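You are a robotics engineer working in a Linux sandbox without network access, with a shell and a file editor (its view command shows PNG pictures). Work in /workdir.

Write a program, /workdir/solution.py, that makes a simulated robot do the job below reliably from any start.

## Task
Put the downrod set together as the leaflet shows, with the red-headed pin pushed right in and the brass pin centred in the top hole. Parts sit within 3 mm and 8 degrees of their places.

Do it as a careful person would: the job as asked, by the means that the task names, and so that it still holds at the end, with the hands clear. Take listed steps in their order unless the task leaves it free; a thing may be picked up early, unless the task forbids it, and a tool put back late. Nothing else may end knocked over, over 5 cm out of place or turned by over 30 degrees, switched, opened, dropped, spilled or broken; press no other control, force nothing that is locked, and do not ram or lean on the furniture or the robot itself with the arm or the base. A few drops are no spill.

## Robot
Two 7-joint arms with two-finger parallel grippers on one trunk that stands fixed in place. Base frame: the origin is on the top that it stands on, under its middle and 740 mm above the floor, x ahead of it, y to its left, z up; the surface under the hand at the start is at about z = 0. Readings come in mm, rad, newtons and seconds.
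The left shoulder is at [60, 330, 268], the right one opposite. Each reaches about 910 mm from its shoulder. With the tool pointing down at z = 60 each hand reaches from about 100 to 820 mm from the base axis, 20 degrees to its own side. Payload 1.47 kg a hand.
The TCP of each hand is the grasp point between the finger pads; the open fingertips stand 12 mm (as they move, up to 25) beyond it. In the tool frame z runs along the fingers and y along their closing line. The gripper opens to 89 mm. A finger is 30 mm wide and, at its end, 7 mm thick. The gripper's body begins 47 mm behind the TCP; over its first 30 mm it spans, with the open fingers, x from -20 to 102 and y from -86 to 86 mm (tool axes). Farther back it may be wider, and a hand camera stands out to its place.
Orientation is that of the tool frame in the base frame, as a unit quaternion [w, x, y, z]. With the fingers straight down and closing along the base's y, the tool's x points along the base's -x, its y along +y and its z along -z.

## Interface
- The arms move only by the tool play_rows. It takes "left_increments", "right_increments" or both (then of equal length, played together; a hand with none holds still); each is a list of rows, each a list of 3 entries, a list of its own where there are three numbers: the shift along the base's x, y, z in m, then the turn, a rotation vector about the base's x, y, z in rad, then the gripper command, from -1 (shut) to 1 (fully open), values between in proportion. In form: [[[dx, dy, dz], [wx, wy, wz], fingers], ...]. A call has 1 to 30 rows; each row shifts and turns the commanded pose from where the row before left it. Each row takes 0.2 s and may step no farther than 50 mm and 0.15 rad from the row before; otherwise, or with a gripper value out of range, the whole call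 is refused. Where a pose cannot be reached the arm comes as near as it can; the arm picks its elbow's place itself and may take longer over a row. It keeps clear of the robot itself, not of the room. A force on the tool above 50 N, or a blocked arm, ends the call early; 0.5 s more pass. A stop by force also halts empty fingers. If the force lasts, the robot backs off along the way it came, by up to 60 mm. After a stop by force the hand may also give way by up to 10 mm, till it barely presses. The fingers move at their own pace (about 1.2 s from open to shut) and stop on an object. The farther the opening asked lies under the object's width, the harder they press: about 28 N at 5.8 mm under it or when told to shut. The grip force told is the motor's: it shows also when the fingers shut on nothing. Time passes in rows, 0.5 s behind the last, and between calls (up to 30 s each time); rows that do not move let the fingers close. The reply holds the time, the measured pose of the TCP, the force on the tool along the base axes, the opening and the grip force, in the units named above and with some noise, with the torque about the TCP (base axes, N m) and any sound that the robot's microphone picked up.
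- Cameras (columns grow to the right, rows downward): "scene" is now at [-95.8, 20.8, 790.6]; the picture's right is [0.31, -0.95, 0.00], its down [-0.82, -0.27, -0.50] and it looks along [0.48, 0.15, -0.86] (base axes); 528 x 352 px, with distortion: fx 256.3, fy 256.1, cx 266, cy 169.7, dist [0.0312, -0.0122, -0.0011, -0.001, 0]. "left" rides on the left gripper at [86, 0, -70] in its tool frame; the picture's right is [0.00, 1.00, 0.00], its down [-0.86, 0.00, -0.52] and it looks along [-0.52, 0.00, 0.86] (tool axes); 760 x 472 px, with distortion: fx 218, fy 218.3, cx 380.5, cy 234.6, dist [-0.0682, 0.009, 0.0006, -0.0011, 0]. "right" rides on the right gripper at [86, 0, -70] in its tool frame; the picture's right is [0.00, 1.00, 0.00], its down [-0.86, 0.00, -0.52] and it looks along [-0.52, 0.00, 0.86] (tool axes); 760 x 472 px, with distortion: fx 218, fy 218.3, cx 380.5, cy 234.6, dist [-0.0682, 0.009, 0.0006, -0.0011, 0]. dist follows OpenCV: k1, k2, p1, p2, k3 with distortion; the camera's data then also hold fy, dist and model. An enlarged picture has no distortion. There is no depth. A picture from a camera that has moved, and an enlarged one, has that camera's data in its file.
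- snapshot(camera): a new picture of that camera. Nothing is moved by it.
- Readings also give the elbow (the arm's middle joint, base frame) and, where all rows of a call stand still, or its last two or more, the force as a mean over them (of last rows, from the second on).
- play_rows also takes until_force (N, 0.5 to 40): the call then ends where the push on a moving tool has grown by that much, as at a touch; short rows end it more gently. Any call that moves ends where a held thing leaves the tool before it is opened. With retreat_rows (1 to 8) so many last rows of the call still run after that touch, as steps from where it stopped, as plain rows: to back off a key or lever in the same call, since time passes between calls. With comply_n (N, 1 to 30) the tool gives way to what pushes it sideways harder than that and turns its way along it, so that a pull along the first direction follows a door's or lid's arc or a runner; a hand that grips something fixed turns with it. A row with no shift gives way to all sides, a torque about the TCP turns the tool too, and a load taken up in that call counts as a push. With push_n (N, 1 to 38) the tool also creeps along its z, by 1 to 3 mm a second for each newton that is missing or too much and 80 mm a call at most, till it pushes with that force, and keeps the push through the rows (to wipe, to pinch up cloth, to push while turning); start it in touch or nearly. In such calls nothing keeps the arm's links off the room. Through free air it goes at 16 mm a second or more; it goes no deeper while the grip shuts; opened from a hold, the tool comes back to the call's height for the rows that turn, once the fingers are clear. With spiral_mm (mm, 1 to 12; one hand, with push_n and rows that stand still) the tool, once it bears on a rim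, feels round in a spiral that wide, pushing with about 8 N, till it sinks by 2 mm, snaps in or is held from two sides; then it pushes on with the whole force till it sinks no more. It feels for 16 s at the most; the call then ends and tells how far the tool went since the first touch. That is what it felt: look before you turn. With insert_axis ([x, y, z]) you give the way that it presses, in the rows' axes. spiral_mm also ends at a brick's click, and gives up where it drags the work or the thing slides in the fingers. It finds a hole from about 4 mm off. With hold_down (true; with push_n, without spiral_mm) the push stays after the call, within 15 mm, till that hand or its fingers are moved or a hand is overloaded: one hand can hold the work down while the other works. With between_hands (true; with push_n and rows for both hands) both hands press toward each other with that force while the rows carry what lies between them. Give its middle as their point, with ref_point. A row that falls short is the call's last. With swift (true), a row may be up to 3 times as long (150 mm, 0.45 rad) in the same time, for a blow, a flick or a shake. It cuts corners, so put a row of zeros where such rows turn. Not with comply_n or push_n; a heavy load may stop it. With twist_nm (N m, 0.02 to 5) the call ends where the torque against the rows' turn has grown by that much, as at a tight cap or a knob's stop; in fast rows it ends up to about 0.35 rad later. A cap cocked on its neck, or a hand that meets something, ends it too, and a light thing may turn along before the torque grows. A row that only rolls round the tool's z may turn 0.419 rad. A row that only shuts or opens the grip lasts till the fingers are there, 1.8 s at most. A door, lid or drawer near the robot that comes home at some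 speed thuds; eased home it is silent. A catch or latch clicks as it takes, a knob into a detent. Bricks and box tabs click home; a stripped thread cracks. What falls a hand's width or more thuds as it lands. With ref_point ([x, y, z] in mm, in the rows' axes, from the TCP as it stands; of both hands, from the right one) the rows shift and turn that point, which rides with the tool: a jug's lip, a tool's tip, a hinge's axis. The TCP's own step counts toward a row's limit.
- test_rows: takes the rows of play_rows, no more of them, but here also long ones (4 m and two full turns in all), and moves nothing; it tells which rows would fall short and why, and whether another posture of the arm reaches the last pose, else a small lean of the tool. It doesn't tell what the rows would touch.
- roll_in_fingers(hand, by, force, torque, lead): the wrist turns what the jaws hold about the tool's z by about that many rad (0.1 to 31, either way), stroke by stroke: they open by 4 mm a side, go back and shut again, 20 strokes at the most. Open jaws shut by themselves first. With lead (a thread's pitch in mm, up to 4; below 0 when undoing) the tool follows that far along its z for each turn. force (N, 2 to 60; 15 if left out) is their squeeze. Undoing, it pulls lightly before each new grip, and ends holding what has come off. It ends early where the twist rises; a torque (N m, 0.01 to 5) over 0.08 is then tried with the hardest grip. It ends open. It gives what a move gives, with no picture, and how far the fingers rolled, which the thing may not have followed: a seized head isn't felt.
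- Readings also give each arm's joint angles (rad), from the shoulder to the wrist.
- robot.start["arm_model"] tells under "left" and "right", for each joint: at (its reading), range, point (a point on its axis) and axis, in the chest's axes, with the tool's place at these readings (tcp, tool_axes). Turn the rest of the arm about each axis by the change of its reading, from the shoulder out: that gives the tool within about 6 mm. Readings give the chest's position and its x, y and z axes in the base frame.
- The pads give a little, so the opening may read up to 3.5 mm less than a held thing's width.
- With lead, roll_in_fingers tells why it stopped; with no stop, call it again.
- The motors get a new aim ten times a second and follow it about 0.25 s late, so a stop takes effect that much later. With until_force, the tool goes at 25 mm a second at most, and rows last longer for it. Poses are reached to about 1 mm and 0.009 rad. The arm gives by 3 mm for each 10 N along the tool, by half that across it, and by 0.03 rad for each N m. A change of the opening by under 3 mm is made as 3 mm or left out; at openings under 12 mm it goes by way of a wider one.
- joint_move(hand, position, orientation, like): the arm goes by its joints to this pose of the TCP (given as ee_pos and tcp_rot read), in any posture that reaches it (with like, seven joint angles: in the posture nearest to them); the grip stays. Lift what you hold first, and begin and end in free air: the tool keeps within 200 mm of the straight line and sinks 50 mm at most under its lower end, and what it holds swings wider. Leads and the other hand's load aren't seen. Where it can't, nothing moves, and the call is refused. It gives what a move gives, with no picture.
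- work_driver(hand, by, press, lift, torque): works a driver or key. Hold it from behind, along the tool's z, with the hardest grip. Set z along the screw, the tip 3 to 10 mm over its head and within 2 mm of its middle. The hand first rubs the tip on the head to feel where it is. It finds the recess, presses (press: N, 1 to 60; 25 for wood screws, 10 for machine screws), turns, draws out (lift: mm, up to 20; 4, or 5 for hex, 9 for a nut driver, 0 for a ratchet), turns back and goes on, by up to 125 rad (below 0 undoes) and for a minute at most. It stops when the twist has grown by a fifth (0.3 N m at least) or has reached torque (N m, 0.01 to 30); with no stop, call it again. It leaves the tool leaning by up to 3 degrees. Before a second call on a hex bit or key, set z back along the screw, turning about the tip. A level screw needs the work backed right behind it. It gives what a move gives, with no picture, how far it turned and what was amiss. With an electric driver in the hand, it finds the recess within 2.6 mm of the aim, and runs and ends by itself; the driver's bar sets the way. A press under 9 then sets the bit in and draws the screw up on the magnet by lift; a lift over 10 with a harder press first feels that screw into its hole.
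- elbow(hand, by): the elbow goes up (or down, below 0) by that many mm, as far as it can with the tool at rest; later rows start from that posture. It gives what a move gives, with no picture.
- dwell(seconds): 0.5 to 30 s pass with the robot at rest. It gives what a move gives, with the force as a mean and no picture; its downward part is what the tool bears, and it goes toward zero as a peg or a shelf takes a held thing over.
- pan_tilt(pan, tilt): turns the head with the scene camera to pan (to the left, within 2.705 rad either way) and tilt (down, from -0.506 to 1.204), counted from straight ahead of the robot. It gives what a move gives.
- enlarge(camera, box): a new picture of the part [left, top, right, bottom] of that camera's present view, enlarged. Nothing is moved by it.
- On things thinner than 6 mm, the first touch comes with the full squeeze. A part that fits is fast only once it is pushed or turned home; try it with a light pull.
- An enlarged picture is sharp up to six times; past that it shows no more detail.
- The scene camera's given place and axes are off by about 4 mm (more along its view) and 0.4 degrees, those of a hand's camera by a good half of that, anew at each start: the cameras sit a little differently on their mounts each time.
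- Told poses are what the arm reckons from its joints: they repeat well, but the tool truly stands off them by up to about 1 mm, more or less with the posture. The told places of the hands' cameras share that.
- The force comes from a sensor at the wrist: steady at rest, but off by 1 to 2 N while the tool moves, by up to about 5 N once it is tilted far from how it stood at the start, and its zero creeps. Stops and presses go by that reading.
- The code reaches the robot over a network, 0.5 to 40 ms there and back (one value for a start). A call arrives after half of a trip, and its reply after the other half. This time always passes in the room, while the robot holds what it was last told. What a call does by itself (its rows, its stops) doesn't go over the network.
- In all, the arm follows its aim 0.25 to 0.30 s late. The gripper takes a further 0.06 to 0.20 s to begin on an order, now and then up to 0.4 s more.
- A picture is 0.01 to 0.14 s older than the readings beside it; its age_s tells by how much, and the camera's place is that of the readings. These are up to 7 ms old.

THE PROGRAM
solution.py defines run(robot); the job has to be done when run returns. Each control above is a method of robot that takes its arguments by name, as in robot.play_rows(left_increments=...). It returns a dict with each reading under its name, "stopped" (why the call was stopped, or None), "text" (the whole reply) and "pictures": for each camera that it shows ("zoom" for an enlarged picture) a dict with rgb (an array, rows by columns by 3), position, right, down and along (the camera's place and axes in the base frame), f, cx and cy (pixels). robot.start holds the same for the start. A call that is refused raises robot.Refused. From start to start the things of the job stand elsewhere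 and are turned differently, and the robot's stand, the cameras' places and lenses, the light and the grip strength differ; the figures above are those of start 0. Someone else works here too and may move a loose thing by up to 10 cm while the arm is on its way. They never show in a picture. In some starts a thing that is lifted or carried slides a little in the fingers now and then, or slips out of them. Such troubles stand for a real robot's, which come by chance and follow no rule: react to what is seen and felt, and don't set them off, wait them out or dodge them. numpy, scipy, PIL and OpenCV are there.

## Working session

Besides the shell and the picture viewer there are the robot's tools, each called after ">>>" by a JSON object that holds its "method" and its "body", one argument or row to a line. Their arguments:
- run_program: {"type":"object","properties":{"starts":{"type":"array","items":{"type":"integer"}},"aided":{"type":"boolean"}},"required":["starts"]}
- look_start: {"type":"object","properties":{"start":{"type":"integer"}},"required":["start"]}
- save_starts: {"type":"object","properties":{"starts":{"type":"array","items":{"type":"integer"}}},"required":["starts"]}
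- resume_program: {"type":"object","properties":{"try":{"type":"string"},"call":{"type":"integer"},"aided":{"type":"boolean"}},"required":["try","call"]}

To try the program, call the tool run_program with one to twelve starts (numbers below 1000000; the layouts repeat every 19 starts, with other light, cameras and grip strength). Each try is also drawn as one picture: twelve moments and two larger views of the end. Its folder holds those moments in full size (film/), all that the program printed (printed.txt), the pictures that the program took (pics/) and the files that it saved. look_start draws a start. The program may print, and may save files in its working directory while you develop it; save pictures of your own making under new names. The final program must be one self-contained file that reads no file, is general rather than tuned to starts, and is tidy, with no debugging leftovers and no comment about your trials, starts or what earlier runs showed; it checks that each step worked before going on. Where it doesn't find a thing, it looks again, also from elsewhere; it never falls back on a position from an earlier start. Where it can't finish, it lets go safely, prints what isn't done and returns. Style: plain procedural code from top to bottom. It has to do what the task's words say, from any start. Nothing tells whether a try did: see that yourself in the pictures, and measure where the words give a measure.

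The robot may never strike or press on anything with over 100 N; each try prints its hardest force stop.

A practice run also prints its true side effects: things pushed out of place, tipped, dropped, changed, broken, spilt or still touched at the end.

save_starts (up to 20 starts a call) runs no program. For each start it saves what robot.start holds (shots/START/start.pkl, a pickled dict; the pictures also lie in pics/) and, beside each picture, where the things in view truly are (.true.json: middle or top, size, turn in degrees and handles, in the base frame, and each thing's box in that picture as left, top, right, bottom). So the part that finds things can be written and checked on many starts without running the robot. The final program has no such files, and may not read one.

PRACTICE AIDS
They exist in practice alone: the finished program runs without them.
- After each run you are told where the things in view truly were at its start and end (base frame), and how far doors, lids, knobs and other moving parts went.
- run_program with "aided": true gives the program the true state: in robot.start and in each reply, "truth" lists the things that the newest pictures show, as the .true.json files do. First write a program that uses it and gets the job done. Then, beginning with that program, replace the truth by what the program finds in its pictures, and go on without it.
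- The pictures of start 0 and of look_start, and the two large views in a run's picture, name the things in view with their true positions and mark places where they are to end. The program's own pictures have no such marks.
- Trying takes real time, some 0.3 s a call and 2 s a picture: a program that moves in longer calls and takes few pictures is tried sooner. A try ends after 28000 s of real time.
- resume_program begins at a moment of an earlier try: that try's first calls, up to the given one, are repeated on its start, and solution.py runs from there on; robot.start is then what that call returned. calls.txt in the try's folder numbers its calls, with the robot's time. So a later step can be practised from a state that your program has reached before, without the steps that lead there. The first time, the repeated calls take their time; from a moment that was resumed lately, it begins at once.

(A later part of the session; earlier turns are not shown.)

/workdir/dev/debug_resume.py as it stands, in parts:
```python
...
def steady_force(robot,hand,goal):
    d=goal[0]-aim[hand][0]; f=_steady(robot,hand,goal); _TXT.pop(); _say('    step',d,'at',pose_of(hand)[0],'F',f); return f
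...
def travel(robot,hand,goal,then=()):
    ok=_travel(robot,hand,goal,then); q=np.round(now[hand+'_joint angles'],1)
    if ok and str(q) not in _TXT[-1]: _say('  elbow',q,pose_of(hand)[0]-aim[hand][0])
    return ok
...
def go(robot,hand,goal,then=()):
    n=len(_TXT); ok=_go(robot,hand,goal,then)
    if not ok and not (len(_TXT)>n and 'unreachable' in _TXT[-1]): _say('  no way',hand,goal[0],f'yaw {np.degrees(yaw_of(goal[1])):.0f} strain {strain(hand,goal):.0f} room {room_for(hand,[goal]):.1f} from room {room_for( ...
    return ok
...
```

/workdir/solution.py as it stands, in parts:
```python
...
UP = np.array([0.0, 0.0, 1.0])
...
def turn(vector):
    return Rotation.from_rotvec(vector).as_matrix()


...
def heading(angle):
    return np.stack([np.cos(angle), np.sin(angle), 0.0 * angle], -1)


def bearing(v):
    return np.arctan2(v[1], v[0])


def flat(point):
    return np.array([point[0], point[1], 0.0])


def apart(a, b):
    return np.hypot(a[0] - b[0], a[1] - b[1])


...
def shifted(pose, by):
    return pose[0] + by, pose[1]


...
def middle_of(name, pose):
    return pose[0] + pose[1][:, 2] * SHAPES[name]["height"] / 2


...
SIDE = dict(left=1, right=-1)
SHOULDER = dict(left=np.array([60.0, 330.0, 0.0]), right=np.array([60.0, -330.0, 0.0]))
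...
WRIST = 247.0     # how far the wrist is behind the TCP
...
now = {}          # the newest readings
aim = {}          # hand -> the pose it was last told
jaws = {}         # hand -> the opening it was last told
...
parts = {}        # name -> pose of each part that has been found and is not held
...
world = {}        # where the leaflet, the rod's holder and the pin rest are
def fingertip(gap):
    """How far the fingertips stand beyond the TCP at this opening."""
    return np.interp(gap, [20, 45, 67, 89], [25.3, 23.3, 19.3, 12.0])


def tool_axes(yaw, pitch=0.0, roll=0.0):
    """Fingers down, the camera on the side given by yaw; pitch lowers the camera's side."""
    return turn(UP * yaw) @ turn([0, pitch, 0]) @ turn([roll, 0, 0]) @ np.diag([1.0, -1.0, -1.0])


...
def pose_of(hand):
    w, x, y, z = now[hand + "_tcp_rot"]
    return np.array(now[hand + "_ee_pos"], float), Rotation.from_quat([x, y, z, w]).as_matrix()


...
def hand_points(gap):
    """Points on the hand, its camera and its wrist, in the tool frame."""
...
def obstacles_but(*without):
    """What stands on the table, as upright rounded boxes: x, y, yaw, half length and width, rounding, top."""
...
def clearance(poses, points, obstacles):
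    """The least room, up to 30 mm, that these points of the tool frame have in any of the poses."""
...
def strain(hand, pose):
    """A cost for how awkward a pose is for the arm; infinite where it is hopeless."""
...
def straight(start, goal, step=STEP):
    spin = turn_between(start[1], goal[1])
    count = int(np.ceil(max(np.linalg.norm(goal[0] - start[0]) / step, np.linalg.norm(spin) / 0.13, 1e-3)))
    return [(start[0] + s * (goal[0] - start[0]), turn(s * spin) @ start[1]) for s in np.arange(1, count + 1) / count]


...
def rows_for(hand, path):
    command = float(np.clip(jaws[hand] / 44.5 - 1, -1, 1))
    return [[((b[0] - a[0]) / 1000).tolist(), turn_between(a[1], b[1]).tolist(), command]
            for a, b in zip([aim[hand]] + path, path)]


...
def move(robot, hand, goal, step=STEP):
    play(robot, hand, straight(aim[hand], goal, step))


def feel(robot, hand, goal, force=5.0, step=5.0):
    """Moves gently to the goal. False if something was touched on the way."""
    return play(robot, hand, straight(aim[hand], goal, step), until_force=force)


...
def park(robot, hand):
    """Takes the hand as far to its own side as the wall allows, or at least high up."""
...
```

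```bash
cd /workdir && grep -v "  fit " runs/042_start309/log.txt | cut -c1-220 | sed -n 8,110p
```

```text
 405.3   attitude cup find_fallen<scan # [0] 0.47 mid [361.73 164.32  54.77] axis [ 0.74 -0.56 -0.37]
 405.3   attitude cup find_fallen<scan # [0] 0.82 mid [196.33 -41.31  24.25] axis [-0.02 -0.   -1.  ]
 405.3   attitude cup find_fallen<scan # [0] 0.57 mid [ 107.24 -287.49   35.51] axis [-0.61 -0.54  0.58]
 405.3   attitude cup find_fallen<scan # [0] 0.60 mid [ 99.25 273.67  33.65] axis [-0.39  0.62  0.68]
 405.3   scan # 0 {'cup': [196.0, -41.0], 'ball': [353.0, 175.0], 'brass': [272.0, -45.0]} (array([290.98, -24.92]), 0)
 405.3 == STEP cup
 419.1 r approach<close_in 18 [249.3 -12.5 202.5] yaw 121 lean 42 F [-0.2, -0.1, 0.0] w 88.4 q [ 1.1  0.1  0.2  2.  -0.5  1.6 -0.6]  
 419.1   attitude cup find_fallen<scan # [1] 0.65 mid [193.75 -36.88  26.98] axis [ 0.02 -0.08 -1.  ]
 419.1   attitude cup find_fallen<scan # [1] 0.55 mid [  90.86 -263.44   30.53] axis [-0.22 -0.43  0.88]
 419.1   scan # 1 {'brass': [271.0, -46.0]} (array([288.21, -23.97]), 0)
 419.1   attitude cup measure<close_in # [2] 0.59 mid [193.73 -37.12  26.56] axis [ 0.02 -0.07 -1.  ]
 428.0 r approach<close_in 4 [193.9 -38.  105.5] yaw 120 lean 47 F [0.0, 0.1, -0.4] w 88.4 q [ 1.2  0.2  0.2  2.2 -0.5  1.4 -0.4]  
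 428.0   attitude cup measure<close_in # [2, 3] 0.64 mid [193.43 -43.91  20.41] axis [ 0.01 -0.08 -1.  ]
 428.0   take cup {'cost': 0.0, 'room': 18.7, 'direct': 0.0}
 432.0 r move<take 1 [194.3 -44.2 106.2] yaw 121 lean 47 F [-0.4, 0.4, -0.1] w 88.4 q [ 1.2  0.2  0.2  2.2 -0.5  1.4 -0.4]  
 435.4 r feel<take 12 [194.4 -43.9  46.5] yaw 121 lean 47 F [-0.2, -0.2, -0.1] w 88.4 q [ 1.2  0.4  0.2  2.2 -0.5  1.3 -0.3]  
 437.1 r grip<take 2 [194.8 -42.6  50.2] yaw 121 lean 47 F [-1.0, -0.3, 11.0] w 81.2 q [ 1.2  0.4  0.2  2.2 -0.5  1.3 -0.3]  
 437.1 !! SETBACK the right arm fell short of its pose
 438.4 r grip<retreat 2 [194.8 -42.6  50.2] yaw 121 lean 47 F [-1.1, 0.0, 11.1] w 81.2 q [ 1.2  0.4  0.2  2.2 -0.5  1.3 -0.3]  
 439.5 r move<back_off 4 [194.5 -44.7  81.2] yaw 121 lean 47 F [-0.2, 0.1, 0.1] w 36.4 q [ 1.2  0.3  0.3  2.2 -0.5  1.4 -0.4] stopped in row 3 (right hand): the held thing left the tool; the commanded pose is now the 
 442.5 r recover<run 10 [194.7 -44.5 280.5] yaw 121 lean 47 F [-0.6, 0.1, -0.2] w 0.0 q [ 1.2 -0.   0.3  2.  -0.4  1.9 -0.6]  
 442.5   attitude cup find_fallen<scan # [4] 0.50 mid [  56.55 -260.27   33.97] axis [ 0.33 -0.66  0.67]
 442.5   scan # 4 {} (array([288.21, -23.97]), 0)
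 442.5 == STEP cup
 451.8 r approach<close_in 22 [222.4   9.1 206.9] yaw -32 lean 41 F [-0.3, 0.2, 0.1] w 88.8 q [ 0.8 -0.1 -0.   2.3  0.7  1.3  1. ]  
 451.8   attitude cup find_fallen<scan # [5] 0.62 mid [196.45 -44.79  28.26] axis [-0.1   0.   -0.99]
 451.8   attitude cup find_fallen<scan # [5] 0.50 mid [ 96.82 270.09  31.29] axis [-0.51  0.2   0.83]
 451.8   scan # 5 {} (array([288.21, -23.97]), 0)
 451.8   attitude cup measure<close_in # [6] 0.55 mid [196.35 -44.73  27.09] axis [-0.08 -0.01 -1.  ]
 460.1 r approach<close_in 4 [196.8 -43.7 107.2] yaw -31 lean 47 F [-0.6, 0.1, 0.3] w 88.8 q [ 0.7 -0.  -0.1  2.6  0.8  1.2  0.7]  
 460.1   attitude cup measure<close_in # [6, 7] 0.67 mid [190.54 -44.5   20.99] axis [-0.06 -0.   -1.  ]
 460.1   take cup {'cost': 0.0, 'room': 29.9, 'direct': 0.0}
 464.1 r move<take 1 [190.2 -43.9 104.7] yaw -31 lean 46 F [-0.3, 0.0, 0.1] w 88.8 q [ 0.8 -0.  -0.1  2.6  0.8  1.1  0.6]  
 467.4 r feel<take 12 [190.3 -43.4  45.2] yaw -31 lean 46 F [-0.5, 0.2, 0.2] w 88.8 q [ 0.9  0.2 -0.1  2.6  0.9  1.   0.5]  
 469.2 r grip<take 2 [191.3 -43.2  48.2] yaw -31 lean 46 F [-0.4, -2.5, 8.9] w 82.0 q [ 0.9  0.1 -0.1  2.6  0.9  1.   0.5]  
 469.2 !! SETBACK the fingers closed to 82 mm, not on the ceiling cup
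 471.1 r grip<retreat 2 [191.  -43.   48.3] yaw -31 lean 46 F [-0.3, -0.1, 0.3] w 88.8 q [ 0.9  0.1 -0.1  2.6  0.9  1.   0.5]  
 472.9 r move<back_off 4 [189.4 -44.  104. ] yaw -31 lean 46 F [0.0, -0.2, -0.2] w 88.8 q [ 0.8 -0.  -0.2  2.6  0.8  1.1  0.7]  
 475.4 r recover<run 8 [189.  -43.8 278.3] yaw -31 lean 46 F [-0.2, -0.1, 0.1] w 88.8 q [ 0.8 -0.4 -0.1  2.4  0.7  1.5  1. ]  
 475.4   attitude cup find_fallen<scan # [8] 0.52 mid [ 84.85 264.28  31.19] axis [-0.22  0.49  0.85]
 475.4   scan # 8 {} (array([288.21, -23.97]), 0)
 475.4 == STEP cup
 483.7 r park<approach 24 [ 370.9 -548.3  338.7] yaw -150 lean 0 F [-0.2, 0.1, -0.1] w 19.6 q [-0.1 -0.4 -0.4  2.1 -0.1  1.4  2.1]  
 484.6   unreachable (row 29: the arm would meet the other arm/30) left [192.77 -42.66  45.4 ] yaw -121 lean 41
 492.7 l approach<close_in 33 [250.8 -42.3 204.9] yaw -91 lean 43 F [-2.1, -0.7, 1.4] w 88.4 q [ 0.8  0.5  0.6  1.5 -0.4  1.9 -0.2]  
 493.7   elbow [ 0.9  0.5  0.4  1.5 -0.3  1.9 -0.2] [-0.37  0.15 -0.14]
 493.7   attitude cup find_fallen<scan # [9] 0.49 mid [ 80.08 253.07  30.15] axis [-0.02  0.43  0.9 ]
 493.7   scan # 9 {'ball': [354.0, 181.0], 'brass': [272.0, -41.0]} (array([290.76, -23.46]), 0)
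 493.7   attitude cup measure<close_in # [10] 0.72 mid [192.87 -43.3   25.75] axis [-0.02  0.06 -1.  ]
 502.1 l approach<close_in 4 [193.5 -41.9 104.4] yaw -90 lean 46 F [-2.2, -0.9, 1.4] w 88.4 q [ 1.   0.6  0.4  1.7 -0.3  1.7 -0. ]  
 503.2   elbow [ 1.2  0.6  0.2  1.7 -0.2  1.7 -0.1] [ 0.39  0.4  -0.42]
 503.2   attitude cup measure<close_in # [10, 11] 0.64 mid [191.67 -42.55  25.02] axis [-0.03  0.07 -1.  ]
 503.2   take cup {'cost': 0.0, 'room': 21.4, 'direct': 0.0}
 506.9 l move<take 1 [192.3 -41.9 105.6] yaw -91 lean 47 F [-2.7, -1.2, 1.5] w 88.4 q [ 1.2  0.6  0.2  1.7 -0.2  1.7 -0.1]  
 510.3 l feel<take 12 [192.1 -42.   46. ] yaw -91 lean 47 F [-2.4, -0.7, 1.6] w 88.4 q [ 1.2  0.7  0.2  1.7 -0.2  1.6 -0.1]  
 512.0 l grip<take 2 [192.3 -43.7  50.3] yaw -91 lean 47 F [-2.8, -0.7, 11.4] w 80.8 q [ 1.2  0.7  0.2  1.7 -0.2  1.6 -0.1]  
 512.0 !! SETBACK the left arm fell short of its pose
 513.4 l grip<retreat 2 [192.3 -43.7  50.3] yaw -91 lean 47 F [-2.9, -0.5, 11.3] w 80.8 q [ 1.2  0.7  0.2  1.7 -0.2  1.6 -0.1]  
 514.4 l move<back_off 4 [192.2 -40.4  81.1] yaw -91 lean 47 F [-2.1, -0.6, 1.3] w 40.8 q [ 1.2  0.6  0.2  1.7 -0.2  1.7 -0.1] stopped in row 3 (left hand): the held thing left the tool; the commanded pose is now the  
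 517.3 l recover<run 10 [192.1 -40.4 279.7] yaw -91 lean 47 F [-2.2, -0.6, 1.2] w 0.0 q [ 1.2  0.4  0.2  1.4 -0.2  2.1 -0.2]  
 517.3   attitude cup find_fallen<scan # [12] 0.52 mid [11.09 58.46 35.9 ] axis [-0.83  0.01  0.56]
 517.3   scan # 12 {'ball': [355.0, 180.0]} (array([290.76, -23.46]), 0)
 517.3 == STEP cup
 525.4 l approach<close_in 22 [243.  -74.9 206. ] yaw 61 lean 41 F [0.2, 1.0, 0.3] w 88.8 q [ 0.9 -0.2 -0.   2.4  0.9  0.9  1.4]  
 525.4   attitude cup find_fallen<scan # [13] 0.80 mid [190.63 -44.65  26.22] axis [-0.06 -0.03 -1.  ]
 525.4   attitude cup find_fallen<scan # [13] 0.45 mid [  99.62 -277.68   30.53] axis [-0.12 -0.42  0.9 ]
 525.4   scan # 13 {'cup': [191.0, -45.0]} (array([290.76, -23.46]), 0)
 525.4   attitude cup measure<close_in # [14] 0.74 mid [190.57 -44.69  26.01] axis [-0.05 -0.03 -1.  ]
 534.8 l approach<close_in 6 [190.3 -45.4 105.1] yaw 30 lean 47 F [-0.2, 1.1, 0.7] w 88.8 q [ 0.9  0.1 -0.   2.4  1.   1.1  0.7]  
 534.8   attitude cup measure<close_in # [14, 15] 0.66 mid [190.21 -44.49  25.29] axis [-0.05 -0.01 -1.  ]
 534.8   take cup {'cost': 8.1, 'room': 5.8, 'direct': 0.0}
 538.8 l move<take 1 [189.6 -45.8 105. ] yaw 30 lean 46 F [-0.3, 1.0, 0.5] w 88.8 q [ 0.9  0.1 -0.   2.4  0.9  1.1  0.7]  
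 542.1 l feel<take 12 [189.5 -45.1  44.8] yaw 30 lean 46 F [-0.5, 1.5, 1.0] w 88.8 q [ 1.   0.3 -0.1  2.4  1.   1.   0.6]  
 543.9 l grip<take 2 [190.1 -45.8  48.8] yaw 30 lean 46 F [-0.8, 4.6, 11.7] w 82.0 q [ 1.   0.3 -0.1  2.4  1.   1.   0.6]  
 543.9 !! SETBACK the fingers closed to 82 mm, not on the ceiling cup
 545.9 l grip<retreat 2 [190.1 -45.5  48.4] yaw 30 lean 46 F [0.0, 1.0, 0.7] w 88.8 q [ 1.   0.3 -0.1  2.4  1.   1.   0.6]  
 547.7 l move<back_off 4 [189.  -45.2 102.7] yaw 30 lean 46 F [-0.3, 0.9, 0.8] w 88.8 q [ 1.   0.1 -0.1  2.4  1.   1.1  0.7]  
 550.2 l recover<run 8 [189.1 -45.4 278.9] yaw 30 lean 46 F [-0.2, 1.2, 0.7] w 88.8 q [ 0.9 -0.2 -0.1  2.2  0.8  1.4  1.1]  
 550.2   attitude cup find_fallen<scan # [16] 0.58 mid [  79.48 -269.08   32.93] axis [-0.06 -0.67  0.74]
 550.2   scan # 16 {} (array([290.76, -23.46]), 0)
 550.2 == STEP cup
 559.0 l park<approach 26 [371.2 548.  338.2] yaw 150 lean 0 F [0.0, 0.4, -0.3] w 20.0 q [-0.  -0.4 -0.5  2.1 -0.2  1.4  2.2]  
 560.3   elbow [-0.5 -0.3 -0.1  2.1 -0.   1.4  2. ] [-0.15  0.03 -1.26]
 565.6 r approach<close_in 22 [241.  -11.9 204.5] yaw -61 lean 44 F [0.1, -0.4, 0.3] w 88.8 q [ 0.8 -0.4 -0.1  2.6  0.9  1.   1.2]  
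 565.6   attitude cup find_fallen<scan # [17] 0.61 mid [195.12 -48.64  27.82] axis [-0.08  0.06 -0.99]
 565.6   attitude cup find_fallen<scan # [17] 0.48 mid [ 90.68 266.12  30.89] axis [-0.47  0.19  0.86]
 565.6   scan # 17 {'ball': [350.0, 173.0]} (array([290.76, -23.46]), 0)
 565.6   attitude cup measure<close_in # [18] 0.64 mid [193.05 -47.5   26.22] axis [-0.06  0.03 -1.  ]
 576.4 r approach<close_in 4 [193.2 -46.8 105.3] yaw -61 lean 46 F [-0.1, -0.2, 0.3] w 88.8 q [ 0.8 -0.3 -0.1  2.9  1.2  0.9  0.8]  
 576.4   attitude cup measure<close_in # [18, 19] 0.64 mid [189.96 -45.27  20.76] axis [-0.06  0.03 -1.  ]
 576.4   take cup {'cost': 0.0, 'room': 19.3, 'direct': 0.0}
 580.4 r move<take 1 [190.3 -44.2 105.7] yaw -61 lean 46 F [0.0, 0.1, 0.0] w 88.8 q [ 0.8 -0.3 -0.1  2.9  1.2  0.8  0.8]  
 583.7 r feel<take 12 [190.5 -44.   45.5] yaw -61 lean 46 F [-0.3, -0.5, 0.3] w 88.8 q [ 0.8 -0.  -0.1  2.8  1.4  0.8  0.5]  
 585.5 r grip<take 2 [191.3 -43.8  48.9] yaw -60 lean 47 F [-1.0, -0.4, 9.8] w 82.0 q [ 0.8 -0.  -0.1  2.8  1.4  0.8  0.5]  
 585.5 !! SETBACK the fingers closed to 82 mm, not on the ceiling cup
 587.5 r grip<retreat 2 [191.4 -44.2  48.9] yaw -60 lean 47 F [-0.1, 0.0, 0.3] w 88.8 q [ 0.8 -0.  -0.1  2.8  1.4  0.8  0.5]  
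 589.2 r move<back_off 4 [189.  -44.4 104.1] yaw -61 lean 46 F [0.0, 0.0, 0.1] w 88.8 q [ 0.8 -0.3 -0.1  2.9  1.2  0.8  0.8]  
 591.8 r recover<run 8 [189.3 -44.1 278.6] yaw -61 lean 46 F [-0.4, -0.1, 0.2] w 88.8 q [ 0.7 -0.7 -0.1  2.7  0.8  1.2  1.4]  
 591.8   attitude cup find_fallen<scan # [20] 0.54 mid [ 68.1  260.64  32.14] axis [0.14 0.61 0.78]
 591.8   scan # 20 {} (array([290.76, -23.46]), 0)
 591.8 == STEP cup
 599.1 r approach<close_in 18 [240.4 -79.6 203.9] yaw 61 lean 34 F [-0.4, -0.1, 0.1] w 88.8 q [ 0.9 -0.  -0.   2.1  0.   1.6 -0.1]  
 599.1   attitude cup find_fallen<scan # [21] 0.70 mid [193.72 -43.66  26.35] axis [-0.06 -0.03 -1.  ]
```

View /workdir/runs/042_start309/film.png

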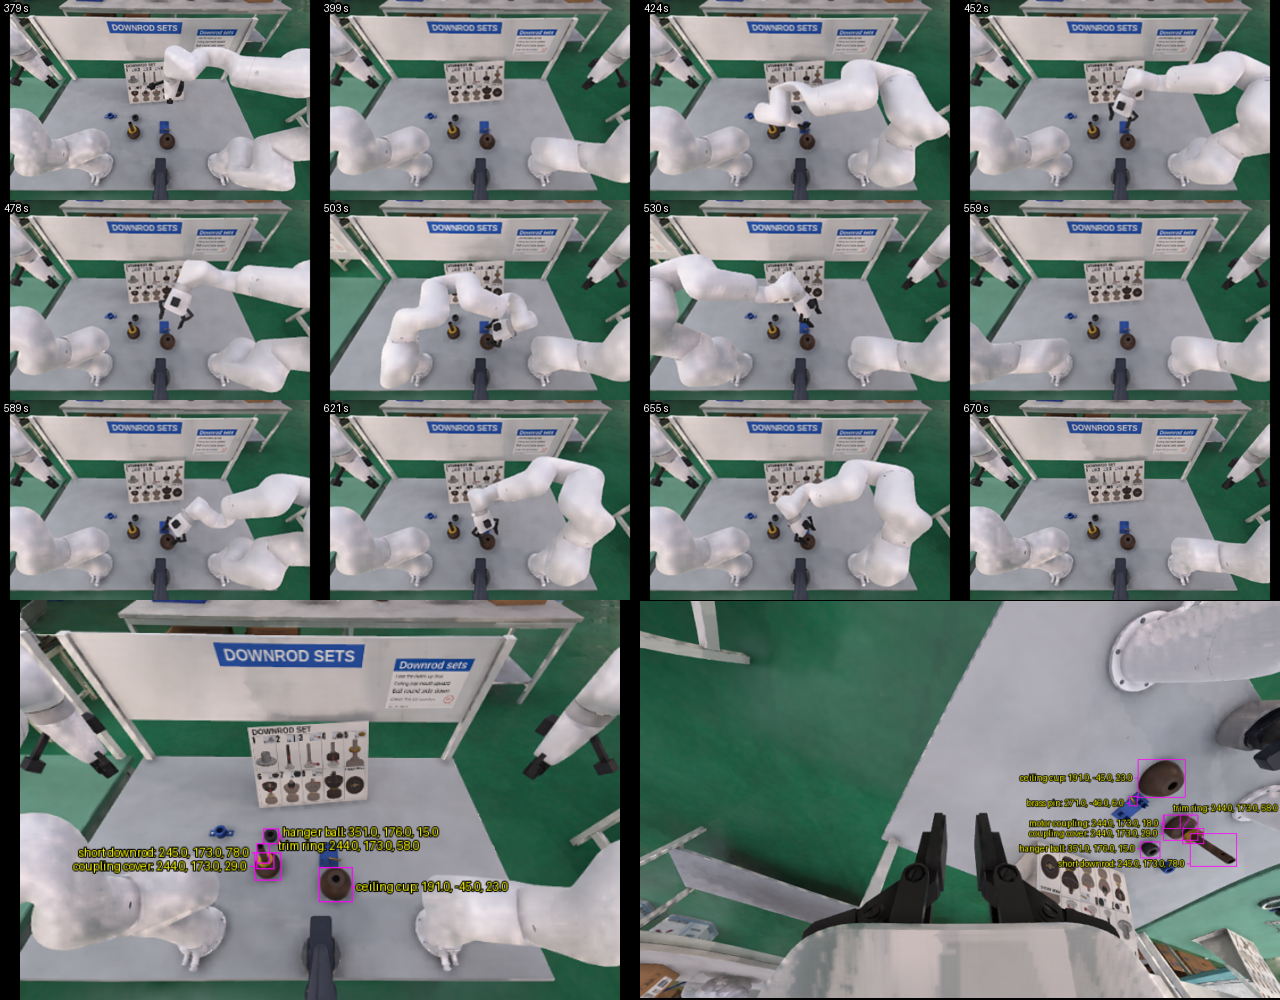

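```bash
cd /workdir && cat dev/debug_resume.py > dev/exp_dome.py && cat >> dev/exp_dome.py <<'EOF'
def do_step(robot,name):
    if name!='cup': return
    hand='right'; c=np.array([194.,-42,0])
    def raw(goal,gap,step=5,**o):
        jaws[hand]=gap; path=straight(aim[hand],goal,step); path=path+path[-1:]*3
        now.update(robot.play_rows(**{hand+'_increments':rows_for(hand,path)},**o)); aim[hand]=pose_of(hand) if now['stopped'] else goal
        return f"z {pose_of(hand)[0].round(1)} w {now[hand+'_grip_width']} gf {now[hand+'_grip_force']} F {now.get(hand+'_mean force',now[hand+'_force'])} {(now['stopped'] or '')[:70]}"
    for pitch,edge,gap in ((0,0,0),(0,0,85),(0.35,10,0),(0.75,13,0),(0.75,13,85)):
        tool=tool_axes(2.0,pitch)
        pose=(c+14*UP-tool@[edge,0,12],tool)
        jaws[hand]=89.
        if not go(robot,hand,shifted(pose,70*UP),[pose]): print('no way'); continue
        print('pitch',pitch,'gap',gap,'goal z',pose[0][2].round(1))
        print('  down',raw(pose,89.,until_force=4))
        print('  shut',raw(aim[hand],gap)); print('  shut',raw(aim[hand],gap))
        low=aim[hand]
        print('  up 5',raw(shifted(aim[hand],5*UP),gap,2))
        print('  up 20',raw(shifted(aim[hand],15*UP),gap,3))
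        ok=now[hand+'_grip_width']>80 and gap==0
        if ok or gap: print('  back',raw(shifted(low,UP),gap,3,until_force=4))
        raw(aim[hand],89.); raw(aim[hand],89.); raw(shifted(pose,70*UP),89.,10)
EOF
cat src/[a-f]_*.py dev/exp_dome.py > solution.py && python3 -m py_compile solution.py
```

```text
(no output)
```

>>> {"method": "resume_program", "body": {
  "try": "040_start309",
  "call": 257
}}

```text
start 309: the program ran to its end; ended at 518 s after 73 calls; force stops 0; side effects: none; picture: runs/043_start309/film.png
truly, at the start (base frame, mm): motor coupling middle [230.0, 341.0, 18.0], turned 80.0 degrees; short downrod middle [370.0, 355.0, 73.0], turned -60.0 degrees; red-headed pin middle [233.0, -134.0, 5.0], turned -26.0 degrees; coupling cover middle [136.0, 130.0, 23.0], turned 108.0 degrees; trim ring middle [173.0, 16.0, 6.0], turned 174.0 degrees; ceiling cup middle [343.0, -154.0, 23.0], turned -1.0 degrees; hanger ball middle [351.0, 176.0, 15.0], turned 52.0 degrees; brass pin middle [271.0, -46.0, 6.0], turned -100.0 degrees; downrod leaflet middle [597.0, 38.0, 133.0], turned -84.0 degrees
truly, at the end (base frame, mm): 
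7.2] w 86.8 gf 18.5 F [-1.52, -0.6, 5.6] 
  shut z [193.9 -41.1  37.2] w 86.8 gf 18.1 F [-2.11, -0.64, 7.28] 
  up 5 z [194.6 -40.3  43.2] w 81.6 gf 16.9 F [-2.05, -0.93, 8.63] 
  up 20 z [194.5 -39.3  60.9] w 61.6 gf 17.2 F [-1.8, -1.85, 13.97] 
pitch 0 gap 85 goal z 26.0
  down z [194.1 -41.5  32.8] w 88.8 gf 0.4 F [-0.3, 0.18, 0.09] stopped in row 15 (right hand): the force on the tool changed by as mu
  shut z [194.3 -40.9  35.8] w 86.8 gf 19.2 F [-1.05, 0.01, 4.34] 
  shut z [194.3 -40.9  35.8] w 86.8 gf 19.4 F [-1.47, 0.3, 5.23] 
  up 5 z [194.1 -41.9  38.3] w 85.2 gf 0.9 F [-0.77, 0.12, 1.99] stopped in row 6 (right hand): the held thing left the tool; the comma
  up 20 z [194.6 -41.1  53.6] w 84.8 gf 0.0 F [-0.26, 0.01, -0.16] 
  back z [194.5 -41.   37.4] w 85.2 gf 0.8 F [-0.26, 0.01, -0.16] stopped in row 8 (right hand): the force on the tool changed by as muc
pitch 0.35 gap 0 goal z 28.7
  down z [196.  -46.9  38.9] w 88.8 gf 0.1 F [-0.27, 0.0, 0.07] stopped in row 15 (right hand): the force on the tool changed by as mu
  shut z [196.2 -46.2  41.5] w 85.6 gf 17.6 F [-0.95, -0.93, 4.71] 
  shut z [196.2 -46.1  41.5] w 85.6 gf 17.8 F [-1.27, -1.12, 6.5] 
  up 5 z [196.1 -45.4  47.3] w 80.8 gf 17.8 F [-1.07, -0.87, 6.11] 
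  up 20 z [195.6 -44.4  65.8] w 60.0 gf 18.1 F [-2.28, -2.33, 13.59] 
pitch 0.75 gap 0 goal z 31.6
  down z [194.2 -43.1  55.8] w 88.8 gf 0.0 F [-0.19, -0.16, -0.1] stopped in row 12 (right hand): the force on the tool changed by as mu
  shut z [194.1 -41.9  59.1] w 72.0 gf 18.3 F [-1.63, -0.79, 6.94] 
  shut z [194.1 -41.9  59.2] w 72.0 gf 17.9 F [-1.42, -1.3, 10.22] 
  up 5 z [193.7 -40.4  68.1] w 57.6 gf 17.2 F [-2.02, -0.05, 13.44] 
  up 20 z [194.6 -42.8  76. ] w 17.2 gf 1.7 F [-2.02, -0.05, 13.44] stopped in row 6 (right hand): the held thing left the tool; the comma
pitch 0.75 gap 85 goal z 31.6
  down z [193.4 -42.2  39.9] w 89.2 gf 0.0 F [-0.31, 0.05, -0.1] stopped in row 15 (right hand): the force on the tool changed by as mu
  shut z [194.  -42.6  41.8] w 87.6 gf 19.5 F [-1.33, 0.14, 5.44] 
  shut z [194.  -42.6  41.9] w 87.6 gf 19.4 F [-1.16, -0.03, 7.39] 
  up 5 z [194.4 -43.6  44.8] w 85.2 gf 0.0 F [-0.42, 0.14, 0.44] stopped in row 6 (right hand): the held thing left the tool; the comma
  up 20 z [194.3 -43.8  59.8] w 84.8 gf 0.1 F [-0.38, 0.02, 0.07] 
  back z [194.1 -42.   42.9] w 86.3 gf 3.1 F [-0.83, -0.87, 4.99] stopped in row 9 (right hand): the force on the tool changed by as muc
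The downrod set is together.
```

```bash
cd /workdir && cp dev/final_040.py solution.py; for d in runs/0[2-4][0-9]_start*; do n=${d#runs/}; [ -f $d/printed.txt ] && grep -H "slipped" $d/printed.txt; done | grep -v "^runs/04[1-3]" | sed 's/.*: the /the /' | sort | uniq -c; ls -d runs/0[2-4][0-9]_start* | wc -l; grep -l "cup slipped" runs/*/printed.txt; grep -l "Not done" runs/03[0-9]*/printed.txt runs/040*/printed.txt
```

```text
      1 runs/027_start26/printed.txt:ball (before drop) the ceiling cup slipped out of the fingers
      2 runs/030_start34/printed.txt:ball (before drop) the hanger ball slipped out of the fingers
      1 runs/030_start36/printed.txt:rod (before drop) the rod slipped out of the fingers
     21 the brass pin slipped out of the fingers
     13 the ceiling cup slipped out of the fingers
     15 the coupling slipped out of the fingers
     12 the cover slipped out of the fingers
     26 the hanger ball slipped out of the fingers
      8 the red-headed pin slipped out of the fingers
     18 the rod slipped out of the fingers
     23 the trim ring slipped out of the fingers
164
runs/022_start8/printed.txt
runs/022_start9/printed.txt
runs/027_start26/printed.txt
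runs/028_start36/printed.txt
runs/029_start39/printed.txt
runs/029_start44/printed.txt
runs/031_start51/printed.txt
runs/031_start54/printed.txt
runs/031_start59/printed.txt
runs/034_start114/printed.txt
runs/034_start118/printed.txt
runs/037_start118/printed.txt
runs/038_start195/printed.txt
runs/040_start309/printed.txt
runs/042_start309/printed.txt
runs/031_start56/printed.txt
runs/036_start100/printed.txt
runs/036_start116/printed.txt
runs/036_start118/printed.txt
runs/039_start203/printed.txt
runs/040_start309/printed.txt
```

```bash
cd /workdir && cat dev/debug_resume.py > dev/exp_two.py && cat >> dev/exp_two.py <<'EOF'
def do_step(robot,name):
    if name!='cup': return
    c=flat(middle_of('cup',parts['cup'])); print(c)
    a=heading(np.pi/2); goals={}
    for hand,side in SIDE.items():
        out=side*a
        axes=turn(0.42*np.cross(UP,out))@tool_axes(bearing(a)-np.pi/2)
        pts=hand_points(0)@axes.T
        tip=pts[pts[:,2]<pts[:,2].min()+7]
        goals[hand]=c+out*(58-(tip@out).min())+UP*(1-pts[:,2].min()),axes
        print(hand,goals[hand][0],axes[:,2],strain(hand,goals[hand]),clearance([goals[hand]],hand_points(0),obstacles_but('cup')))
    for hand in SIDE: park(robot,hand)
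    for hand,side in SIDE.items():
        jaws[hand]=0.
        print(hand,travel(robot,hand,shifted(goals[hand],60*UP+10*side*a),[goals[hand]]))
        feel(robot,hand,goals[hand],force=4)
    def both(label,shift,spin,n,**o):
        rows=[[(np.array(shift)/1000/n).tolist(),(np.array(spin)/n).tolist(),-1.0]]*n+[[[0,0,0],[0,0,0],-1.0]]*2
        mid=(pose_of('left')[0]+pose_of('right')[0])/2-17*UP
        r=robot.play_rows(left_increments=rows,right_increments=rows,ref_point=(mid-pose_of('right')[0]).tolist(),**o); now.update(r)
        for h in SIDE: aim[h]=pose_of(h)
        print(label,pose_of('left')[0].round(1),pose_of('right')[0].round(1),now['left_force'],now['right_force'],r['stopped'],r['text'][:0])
        robot.enlarge(camera='scene',box=box)
    robot.pan_tilt(pan=-0.15,tilt=1.15); box=[176,110,356,230]
    P=dict(between_hands=True,push_n=4)
    both('press',[0,0,0],[0,0,0],8,**P)
    both('lift',[0,0,25],[0,0,0],8,**P)
    both('lift',[0,0,35],[0,0.3,0],8,**P)
    both('turn',[0,0,0],[0,0.3,0],6,**P)
    both('turn',[0,0,0],[0,0.3,0],6,**P)
    both('back',[0,0,0],[0,-0.9,0],12,**P)
    both('down',[0,0,-20],[0,0,0],6,**P)
    for hand,side in SIDE.items(): move(robot,hand,shifted(aim[hand],15*side*a),5)
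    for hand,side in SIDE.items(): move(robot,hand,shifted(aim[hand],15*side*a+60*UP))
    robot.enlarge(camera='scene',box=box)
EOF
cat src/[a-f]_*.py dev/exp_two.py > solution.py && python3 -m py_compile solution.py; cat dev/mont.py
```

```text
import sys,cv2,numpy as np
# mont.py out cols scale files...
out,cols,sc=sys.argv[1],int(sys.argv[2]),float(sys.argv[3]); fs=sys.argv[4:]
ims=[]
for f in fs:
    rot=f.endswith('@'); f=f.rstrip('@')
    im=cv2.imread(f)
    if rot: im=im[::-1,::-1].copy()
    im=cv2.resize(im,None,fx=sc,fy=sc,interpolation=cv2.INTER_AREA if sc<1 else cv2.INTER_CUBIC)
    cv2.putText(im,'/'.join(f.split('/')[-3:]).replace('/pics','')[-32:],(3,14),0,0.45,(0,255,255),1); ims.append(im)
H=max(i.shape[0] for i in ims);W=max(i.shape[1] for i in ims)
rows=(len(ims)+cols-1)//cols
M=np.zeros((rows*H,cols*W,3),np.uint8)
for k,i in enumerate(ims): M[k//cols*H:k//cols*H+i.shape[0],k%cols*W:k%cols*W+i.shape[1]]=i
cv2.imwrite(out,M)
```

>>> {"method": "resume_program", "body": {
  "try": "040_start309",
  "call": 257
}}

```text
start 309: the program ran to its end; ended at 893 s after 211 calls; force stops 0; side effects: none; picture: runs/044_start309/film.png
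truly, at the start (base frame, mm): motor coupling middle [230.0, 341.0, 18.0], turned 80.0 degrees; short downrod middle [370.0, 355.0, 73.0], turned -60.0 degrees; red-headed pin middle [233.0, -134.0, 5.0], turned -26.0 degrees; coupling cover middle [136.0, 130.0, 23.0], turned 108.0 degrees; trim ring middle [173.0, 16.0, 6.0], turned 174.0 degrees; ceiling cup middle [343.0, -154.0, 23.0], turned -1.0 degrees; hanger ball middle [351.0, 176.0, 15.0], turned 52.0 degrees; brass pin middle [271.0, -46.0, 6.0], turned -100.0 degrees; downrod leaflet middle [597.0, 38.0, 133.0], turned -84.0 degrees
truly, at the end (base frame, mm): motor coupling middle [244.0, 173.0, 18.0], turned 73.0 degrees; short downrod middle [245.0, 173.0, 78.0], turned -107.0 degrees; coupling cover middle [244.0, 173.0, 29.0], turned 101.0 degrees; trim ring middle [244.0, 173.0, 58.0], turned 172.0 degrees; ceiling cup middle [194.0, -42.0, 23.0], turned 74.0 degrees; hanger ball middle [351.0, 176.0, 15.0], turned 52.0 degrees; brass pin middle [271.0, -46.0, 6.0], turned -100.0 degrees
[196.22 -41.17   0.  ]
left [196.22  33.54  26.96] [-0.   -0.41 -0.91] 5.108752315330767 22.273976350936145
right [ 196.22 -115.88   26.96] [ 0.    0.41 -0.91] 16.794823227810408 30.0
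left True
right False
ceiling cup: the right arm fell short of its pose
[192.58 -41.79   0.  ]
left [192.58  32.92  26.96] [-0.   -0.41 -0.91] 6.185219919559349 24.638269278241985
right [ 192.58 -116.49   26.96] [ 0.    0.41 -0.91] 117.4636493840693 30.0
left True
right False
ceiling cup: the right arm fell short of its pose
[192.85 -41.75   0.  ]
left [192.85  32.96  26.96] [-0.   -0.41 -0.91] 6.103241395457877 24.457457269556905
right [ 192.85 -116.45   26.96] [ 0.    0.41 -0.91] 217.41408469231726 30.0
left True
right False
ceiling cup: the right arm fell short of its pose
[193.04 -41.56   0.  ]
left [193.04  33.15  26.96] [-0.   -0.41 -0.91] 6.066328106835714 24.197361240808185
right [ 193.04 -116.27   26.96] [ 0.    0.41 -0.91] 317.35987323678336 30.0
left True
right False
ceiling cup: the right arm fell short of its pose
[192.85 -41.65   0.  ]
left [192.85  33.06  26.96] [-0.   -0.41 -0.91] 6.1162218092302325 24.376918081623735
right [ 192.85 -116.36   26.96] [ 0.    0.41 -0.91] 417.4024898704402 30.0
left True
right False
ceiling cup: the right arm fell short of its pose
[192.9 -41.6   0. ]
left [192.9   33.11  26.96] [-0.   -0.41 -0.91] 6.107965180440342 24.30450830187455
right [ 192.9  -116.3    26.96] [ 0.    0.41 -0.91] 517.3878323453185 30.0
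left True
right False
ceiling cup: the right arm fell short of its pose
[192.71 -41.6    0.  ]
left [192.71  33.1   26.96] [-0.   -0.41 -0.91] 6.166163960161659 24.4120353920749
right [ 192.71 -116.31   26.96] [ 0.    0.41 -0.91] 617.4192785949871 30.0
left True
right False
ceiling cup: the right arm fell short of its pose
[192.97 -41.66   0.  ]
left [192.97  33.04  26.96] [-0.   -0.41 -0.91] 6.074889380759336 24.321440976532784
right [ 192.97 -116.37   26.96] [ 0.    0.41 -0.91] 717.3838009099454 30.0
left True
right False
ceiling cup: the right arm fell short of its pose
[192.93 -41.62   0.  ]
left [192.93  33.08  26.96] [-0.   -0.41 -0.91] 6.0945681638402185 24.312776799474598
right [ 192.93 -116.33   26.96] [ 0.    0.41 -0.91] 817.3864583717339 30.0
left True
right False
ceiling cup: the right arm fell short of its pose
Not done: ceiling cup, hanger ball, brass pin
```

```bash
cd /workdir && grep -v "  fit \|attitude" runs/044_start309/log.txt | cut -c1-260 | sed -n 8,22p
```

```text
 405.0   scan # 0 {'cup': [196.0, -41.0], 'ball': [353.0, 175.0], 'brass': [272.0, -45.0]} (array([291.01, -24.82]), 0)
 417.6 r park<do_step 22 [ 371.  -547.9  338.8] yaw -150 lean 0 F [-0.3, -0.1, 0.0] w 20.8 q [-0.1 -0.4 -0.4  2.1 -0.1  1.4  2.1]  
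 424.4 l do_step<run 25 [196.5  43.9  87.5] yaw 0 lean 24 F [0.6, 0.8, -0.1] w 0.0 q [ 1.2 -0.4 -0.1  3.   0.8  0.2  0.4]  
 427.9 l feel<do_step 13 [196.5  33.2  27.6] yaw 0 lean 24 F [0.4, 0.7, 0.3] w 0.0 q [ 1.8 -0.  -0.6  2.8  1.9  0.1 -0.6]  
 427.9   unreachable (row 25: the arm would meet the robot's body/25) right [ 196.22 -115.88   26.96] yaw 0 lean 24
 446.6 r feel<do_step 113 [ 246.6 -228.3  105. ] yaw -39 lean 21 F [-0.3, 0.1, 0.2] w 0.0 q [ 1.  -2.  -1.4  3.2 -1.3  1.7  1.7]  
 451.2 r park<recover 18 [ 370.9 -548.1  340.8] yaw -149 lean 0 F [-0.2, 0.1, 0.2] w 20.0 q [ 1.1 -1.1 -0.9  2.  -0.8  1.9  2.8]  
 452.8   elbow [ 0.1 -0.4 -0.6  2.  -0.2  1.4  2.2] [ 0.54 -0.1  -0.14]
 456.2 l recover<run 12 [196.1  33.4 280.5] yaw 0 lean 24 F [0.2, 0.7, -0.1] w 0.0 q [ 0.9 -0.8  0.1  2.7  0.3  1.   0.8]  
 456.2   scan # 1 {'cup': [193.0, -42.0], 'brass': [269.0, -47.0]} (array([288.4 , -24.63]), 0)
 466.7 l park<recover 24 [371.1 547.8 340.5] yaw 150 lean 0 F [0.0, 0.5, 0.0] w 20.0 q [-0.3 -0.3 -0.3  2.1 -0.1  1.4  2.1]  
 467.9 r recover<run 1 [ 371.5 -548.3  340.6] yaw -149 lean 0 F [-0.3, 0.1, 0.2] w 20.0 q [ 0.1 -0.4 -0.6  2.  -0.2  1.5  2.2]  
 469.0   elbow [-0.2 -0.4 -0.3  2.1 -0.1  1.4  2.1] [ 0.23 -0.01 -0.05]
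 469.0   scan # 2 {'brass': [272.0, -50.0]} (array([291.55, -35.01]), 0)
 472.2 r park<do_step 1 [ 371.3 -548.2  340.5] yaw -149 lean 0 F [-0.3, 0.0, 0.1] w 20.0 q [-0.2 -0.4 -0.3  2.1 -0.1  1.4  2.1]  
```

```bash
cd /workdir && cat dev/debug_resume.py > dev/exp_two.py && cat >> dev/exp_two.py <<'EOF'
def rim_pinches(hand,c,out):
    obstacles=obstacles_but('cup')
    for half,pitch,lean in itertools.product((1,-1),(0.4,0.65,-0.4,-0.65),(0.2,0.35)):
        axes=turn(lean*np.cross(UP,out))@tool_axes(bearing(out)+half*np.pi/2,pitch)
        corner=axes@[15*np.sign(pitch),-7*np.sign(axes[:,1]@out),fingertip(0)]
        pose=c+58*out+(1+14*np.sin(lean))*UP-corner,axes
        room=clearance([pose,shifted(pose,-10*out)],hand_points(0),obstacles)
        stretch=apart(pose[0]-WRIST*axes[:,2],SHOULDER[hand])
        if room>2: yield strain(hand,pose)+0.3*max(300-stretch,0)-20*lean-0.3*min(room,15),pose
def do_step(robot,name):
    if name!='cup': return
    c=flat(middle_of('cup',parts['cup'])); print(c)
    plans=[]
    for ang in np.radians(np.arange(30,151,15)):
        a=heading(ang)
        best={h:min(rim_pinches(h,c,s*a),key=lambda o:o[0],default=(np.inf,None)) for h,s in SIDE.items()}
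        plans.append((sum(b[0] for b in best.values()),ang,{h:b[1] for h,b in best.items()}))
    plans.sort(key=lambda p:p[0]); print([(round(p[0],1),round(np.degrees(p[1]))) for p in plans])
    for cost,ang,goals in plans[:4]:
        a=heading(ang)
        for hand in SIDE: park(robot,hand)
        jaws.update(left=0.,right=0.)
        if all(travel(robot,hand,shifted(goals[hand],60*UP+10*side*a),[goals[hand]]) for hand,side in SIDE.items()): break
    else:
        print('no plan'); return
    print('ang',np.degrees(ang),[goals[h][1][:,2] for h in SIDE])
    for hand in SIDE: feel(robot,hand,goals[hand],force=4)
    def both(label,shift,spin,n,**o):
        rows=[[(np.array(shift)/1000/n).tolist(),(np.array(spin)/n).tolist(),-1.0]]*n+[[[0,0,0],[0,0,0],-1.0]]*2
        r=robot.play_rows(left_increments=rows,right_increments=rows,**o); now.update(r)
        for h in SIDE: aim[h]=pose_of(h)
        print(label,pose_of('left')[0].round(1),pose_of('right')[0].round(1),now['left_force'],now['right_force'],r['stopped'])
        robot.enlarge(camera='scene',box=box)
    robot.pan_tilt(pan=-0.15,tilt=1.15); box=[176,110,356,230]
    robot.enlarge(camera='scene',box=box)
    for k in range(40):
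        for hand,side in SIDE.items():
            f0=steady_force(robot,hand,aim[hand]) if k==0 else None
            if k==0: world['f'+hand]=f0
        f=[ (steady_force(robot,hand,shifted(aim[hand],-side*a*(6 if k==0 else 0.7)))-world['f'+hand])@(side*a) for hand,side in SIDE.items()]
        if min(f)>5: break
    print('pressed',k,f)
    both('lift',[0,0,20],[0,0,0],8)
    both('lift',[0,0,20],[0,0,0],8)
    both('lift',[0,0,20],[0,0,0],8)
    both('wait',[0,0,0],[0,0,0],8)
    both('down',[0,0,-15],[0,0,0],6)
    for k in range(3):
        for hand,side in SIDE.items(): move(robot,hand,shifted(aim[hand],0.6*side*a),5)
        both('ease',[0,0,0],[0,0,0],2)
    for hand,side in SIDE.items(): move(robot,hand,shifted(aim[hand],15*side*a),5)
    for hand,side in SIDE.items(): move(robot,hand,shifted(aim[hand],15*side*a+60*UP))
    robot.enlarge(camera='scene',box=box)
_step3=do_step
def do_step(robot,name):
    try: _step3(robot,name)
    except Setback as e: print('SETBACK',e)
EOF
cat src/[a-f]_*.py dev/exp_two.py > solution.py && python3 -m py_compile solution.py
```

```text
(no output)
```

>>> {"method": "resume_program", "body": {
  "try": "040_start309",
  "call": 257
}}

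```text
start 309: the program ran to its end; ended at 520 s after 85 calls; force stops 0; side effects: none; picture: runs/045_start309/film.png
truly, at the start (base frame, mm): motor coupling middle [230.0, 341.0, 18.0], turned 80.0 degrees; short downrod middle [370.0, 355.0, 73.0], turned -60.0 degrees; red-headed pin middle [233.0, -134.0, 5.0], turned -26.0 degrees; coupling cover middle [136.0, 130.0, 23.0], turned 108.0 degrees; trim ring middle [173.0, 16.0, 6.0], turned 174.0 degrees; ceiling cup middle [343.0, -154.0, 23.0], turned -1.0 degrees; hanger ball middle [351.0, 176.0, 15.0], turned 52.0 degrees; brass pin middle [271.0, -46.0, 6.0], turned -100.0 degrees; downrod leaflet middle [597.0, 38.0, 133.0], turned -84.0 degrees
truly, at the end (base frame, mm): motor coupling middle [244.0, 173.0, 18.0], turned 73.0 degrees; short downrod middle [245.0, 173.0, 78.0], turned -107.0 degrees; coupling cover middle [244.0, 173.0, 29.0], turned 101.0 degrees; trim ring middle [244.0, 173.0, 58.0], turned 172.0 degrees; ceiling cup middle [192.0, -37.0, 23.0], turned 75.0 degrees; hanger ball middle [351.0, 176.0, 15.0], turned 52.0 degrees; brass pin middle [271.0, -46.0, 6.0], turned -100.0 degrees
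[196.29 -41.29   0.  ]
[(np.float64(-19.6), 90), (np.float64(-16.2), 75), (np.float64(-16.1), 105), (np.float64(-6.7), 120), (np.float64(1.8), 60), (np.float64(9.5), 135), (np.float64(15.5), 150), (np.float64(inf), 30), (np.float64(inf), 45)]
ang 90.0 [array([-0.61, -0.27, -0.75]), array([-0.61,  0.27, -0.75])]
pressed 10 [np.float64(5.84), np.float64(7.83)]
lift [199.5  22.   51.7] [ 198.7 -104.9   49. ] [-0.3, 6.7, 0.5] [-0.5, -5.8, -0.9] None
lift [199.2  22.1  71.7] [ 199.4 -104.9   69.1] [-0.2, 6.0, 0.4] [-0.2, -5.5, -0.6] None
lift [200.   22.   91.2] [ 199.  -104.5   88.8] [-0.3, 7.3, 0.4] [-0.5, -6.6, -0.7] None
wait [200.   22.   91.2] [ 199.  -104.5   88.8] [-0.3, 7.3, 0.2] [-0.2, -6.6, -0.7] None
down [200.1  22.2  77. ] [ 198.7 -104.8   74.4] [-0.2, 6.6, 0.7] [-0.3, -5.7, -0.5] None
ease [200.1  22.2  77. ] [ 198.7 -104.8   74.4] [-0.1, 6.6, 0.8] [-0.4, -5.7, -0.5] None
ease [200.3  22.5  76.8] [ 198.6 -104.8   74. ] [-0.2, 5.1, 0.8] [-0.3, -3.9, -0.5] None
ease [200.3  22.3  76.9] [ 199.5 -105.2   74.7] [-0.2, 4.7, 0.7] [-0.4, -3.5, -0.3] None
The downrod set is together.
```

```bash
cd /workdir && ls runs/045_start309/pics | grep png | tail -12; python3 dev/mont.py /tmp/m.png 4 0.6 $(ls runs/045_start309/pics/*zoom.png | tail -10); grep -v "  fit \|attitude\|step" runs/045_start309/log.txt | cut -c1-200 | sed -n 8,20p
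```

```text
304_zoom.png
313_zoom.png
326_zoom.png
354_zoom.png
356_zoom.png
358_zoom.png
360_zoom.png
362_zoom.png
367_zoom.png
371_zoom.png
375_zoom.png
380_zoom.png
 405.1   scan # 0 {'cup': [196.0, -41.0], 'ball': [353.0, 175.0], 'brass': [272.0, -45.0]} (array([290.98, -24.78]), 0)
 513.7 l park<finish 23 [370.6 547.8 339.4] yaw 150 lean 0 F [-0.6, 0.5, 0.1] w 20.0 q [-0.5 -0.3 -0.1  2.1 -0.   1.4  2. ]  
 519.1 r park<finish 22 [ 371.3 -547.8  339.4] yaw -150 lean 0 F [0.0, 0.1, 0.3] w 20.0 q [-0.1 -0.4 -0.4  2.1 -0.1  1.4  2.1]  
```

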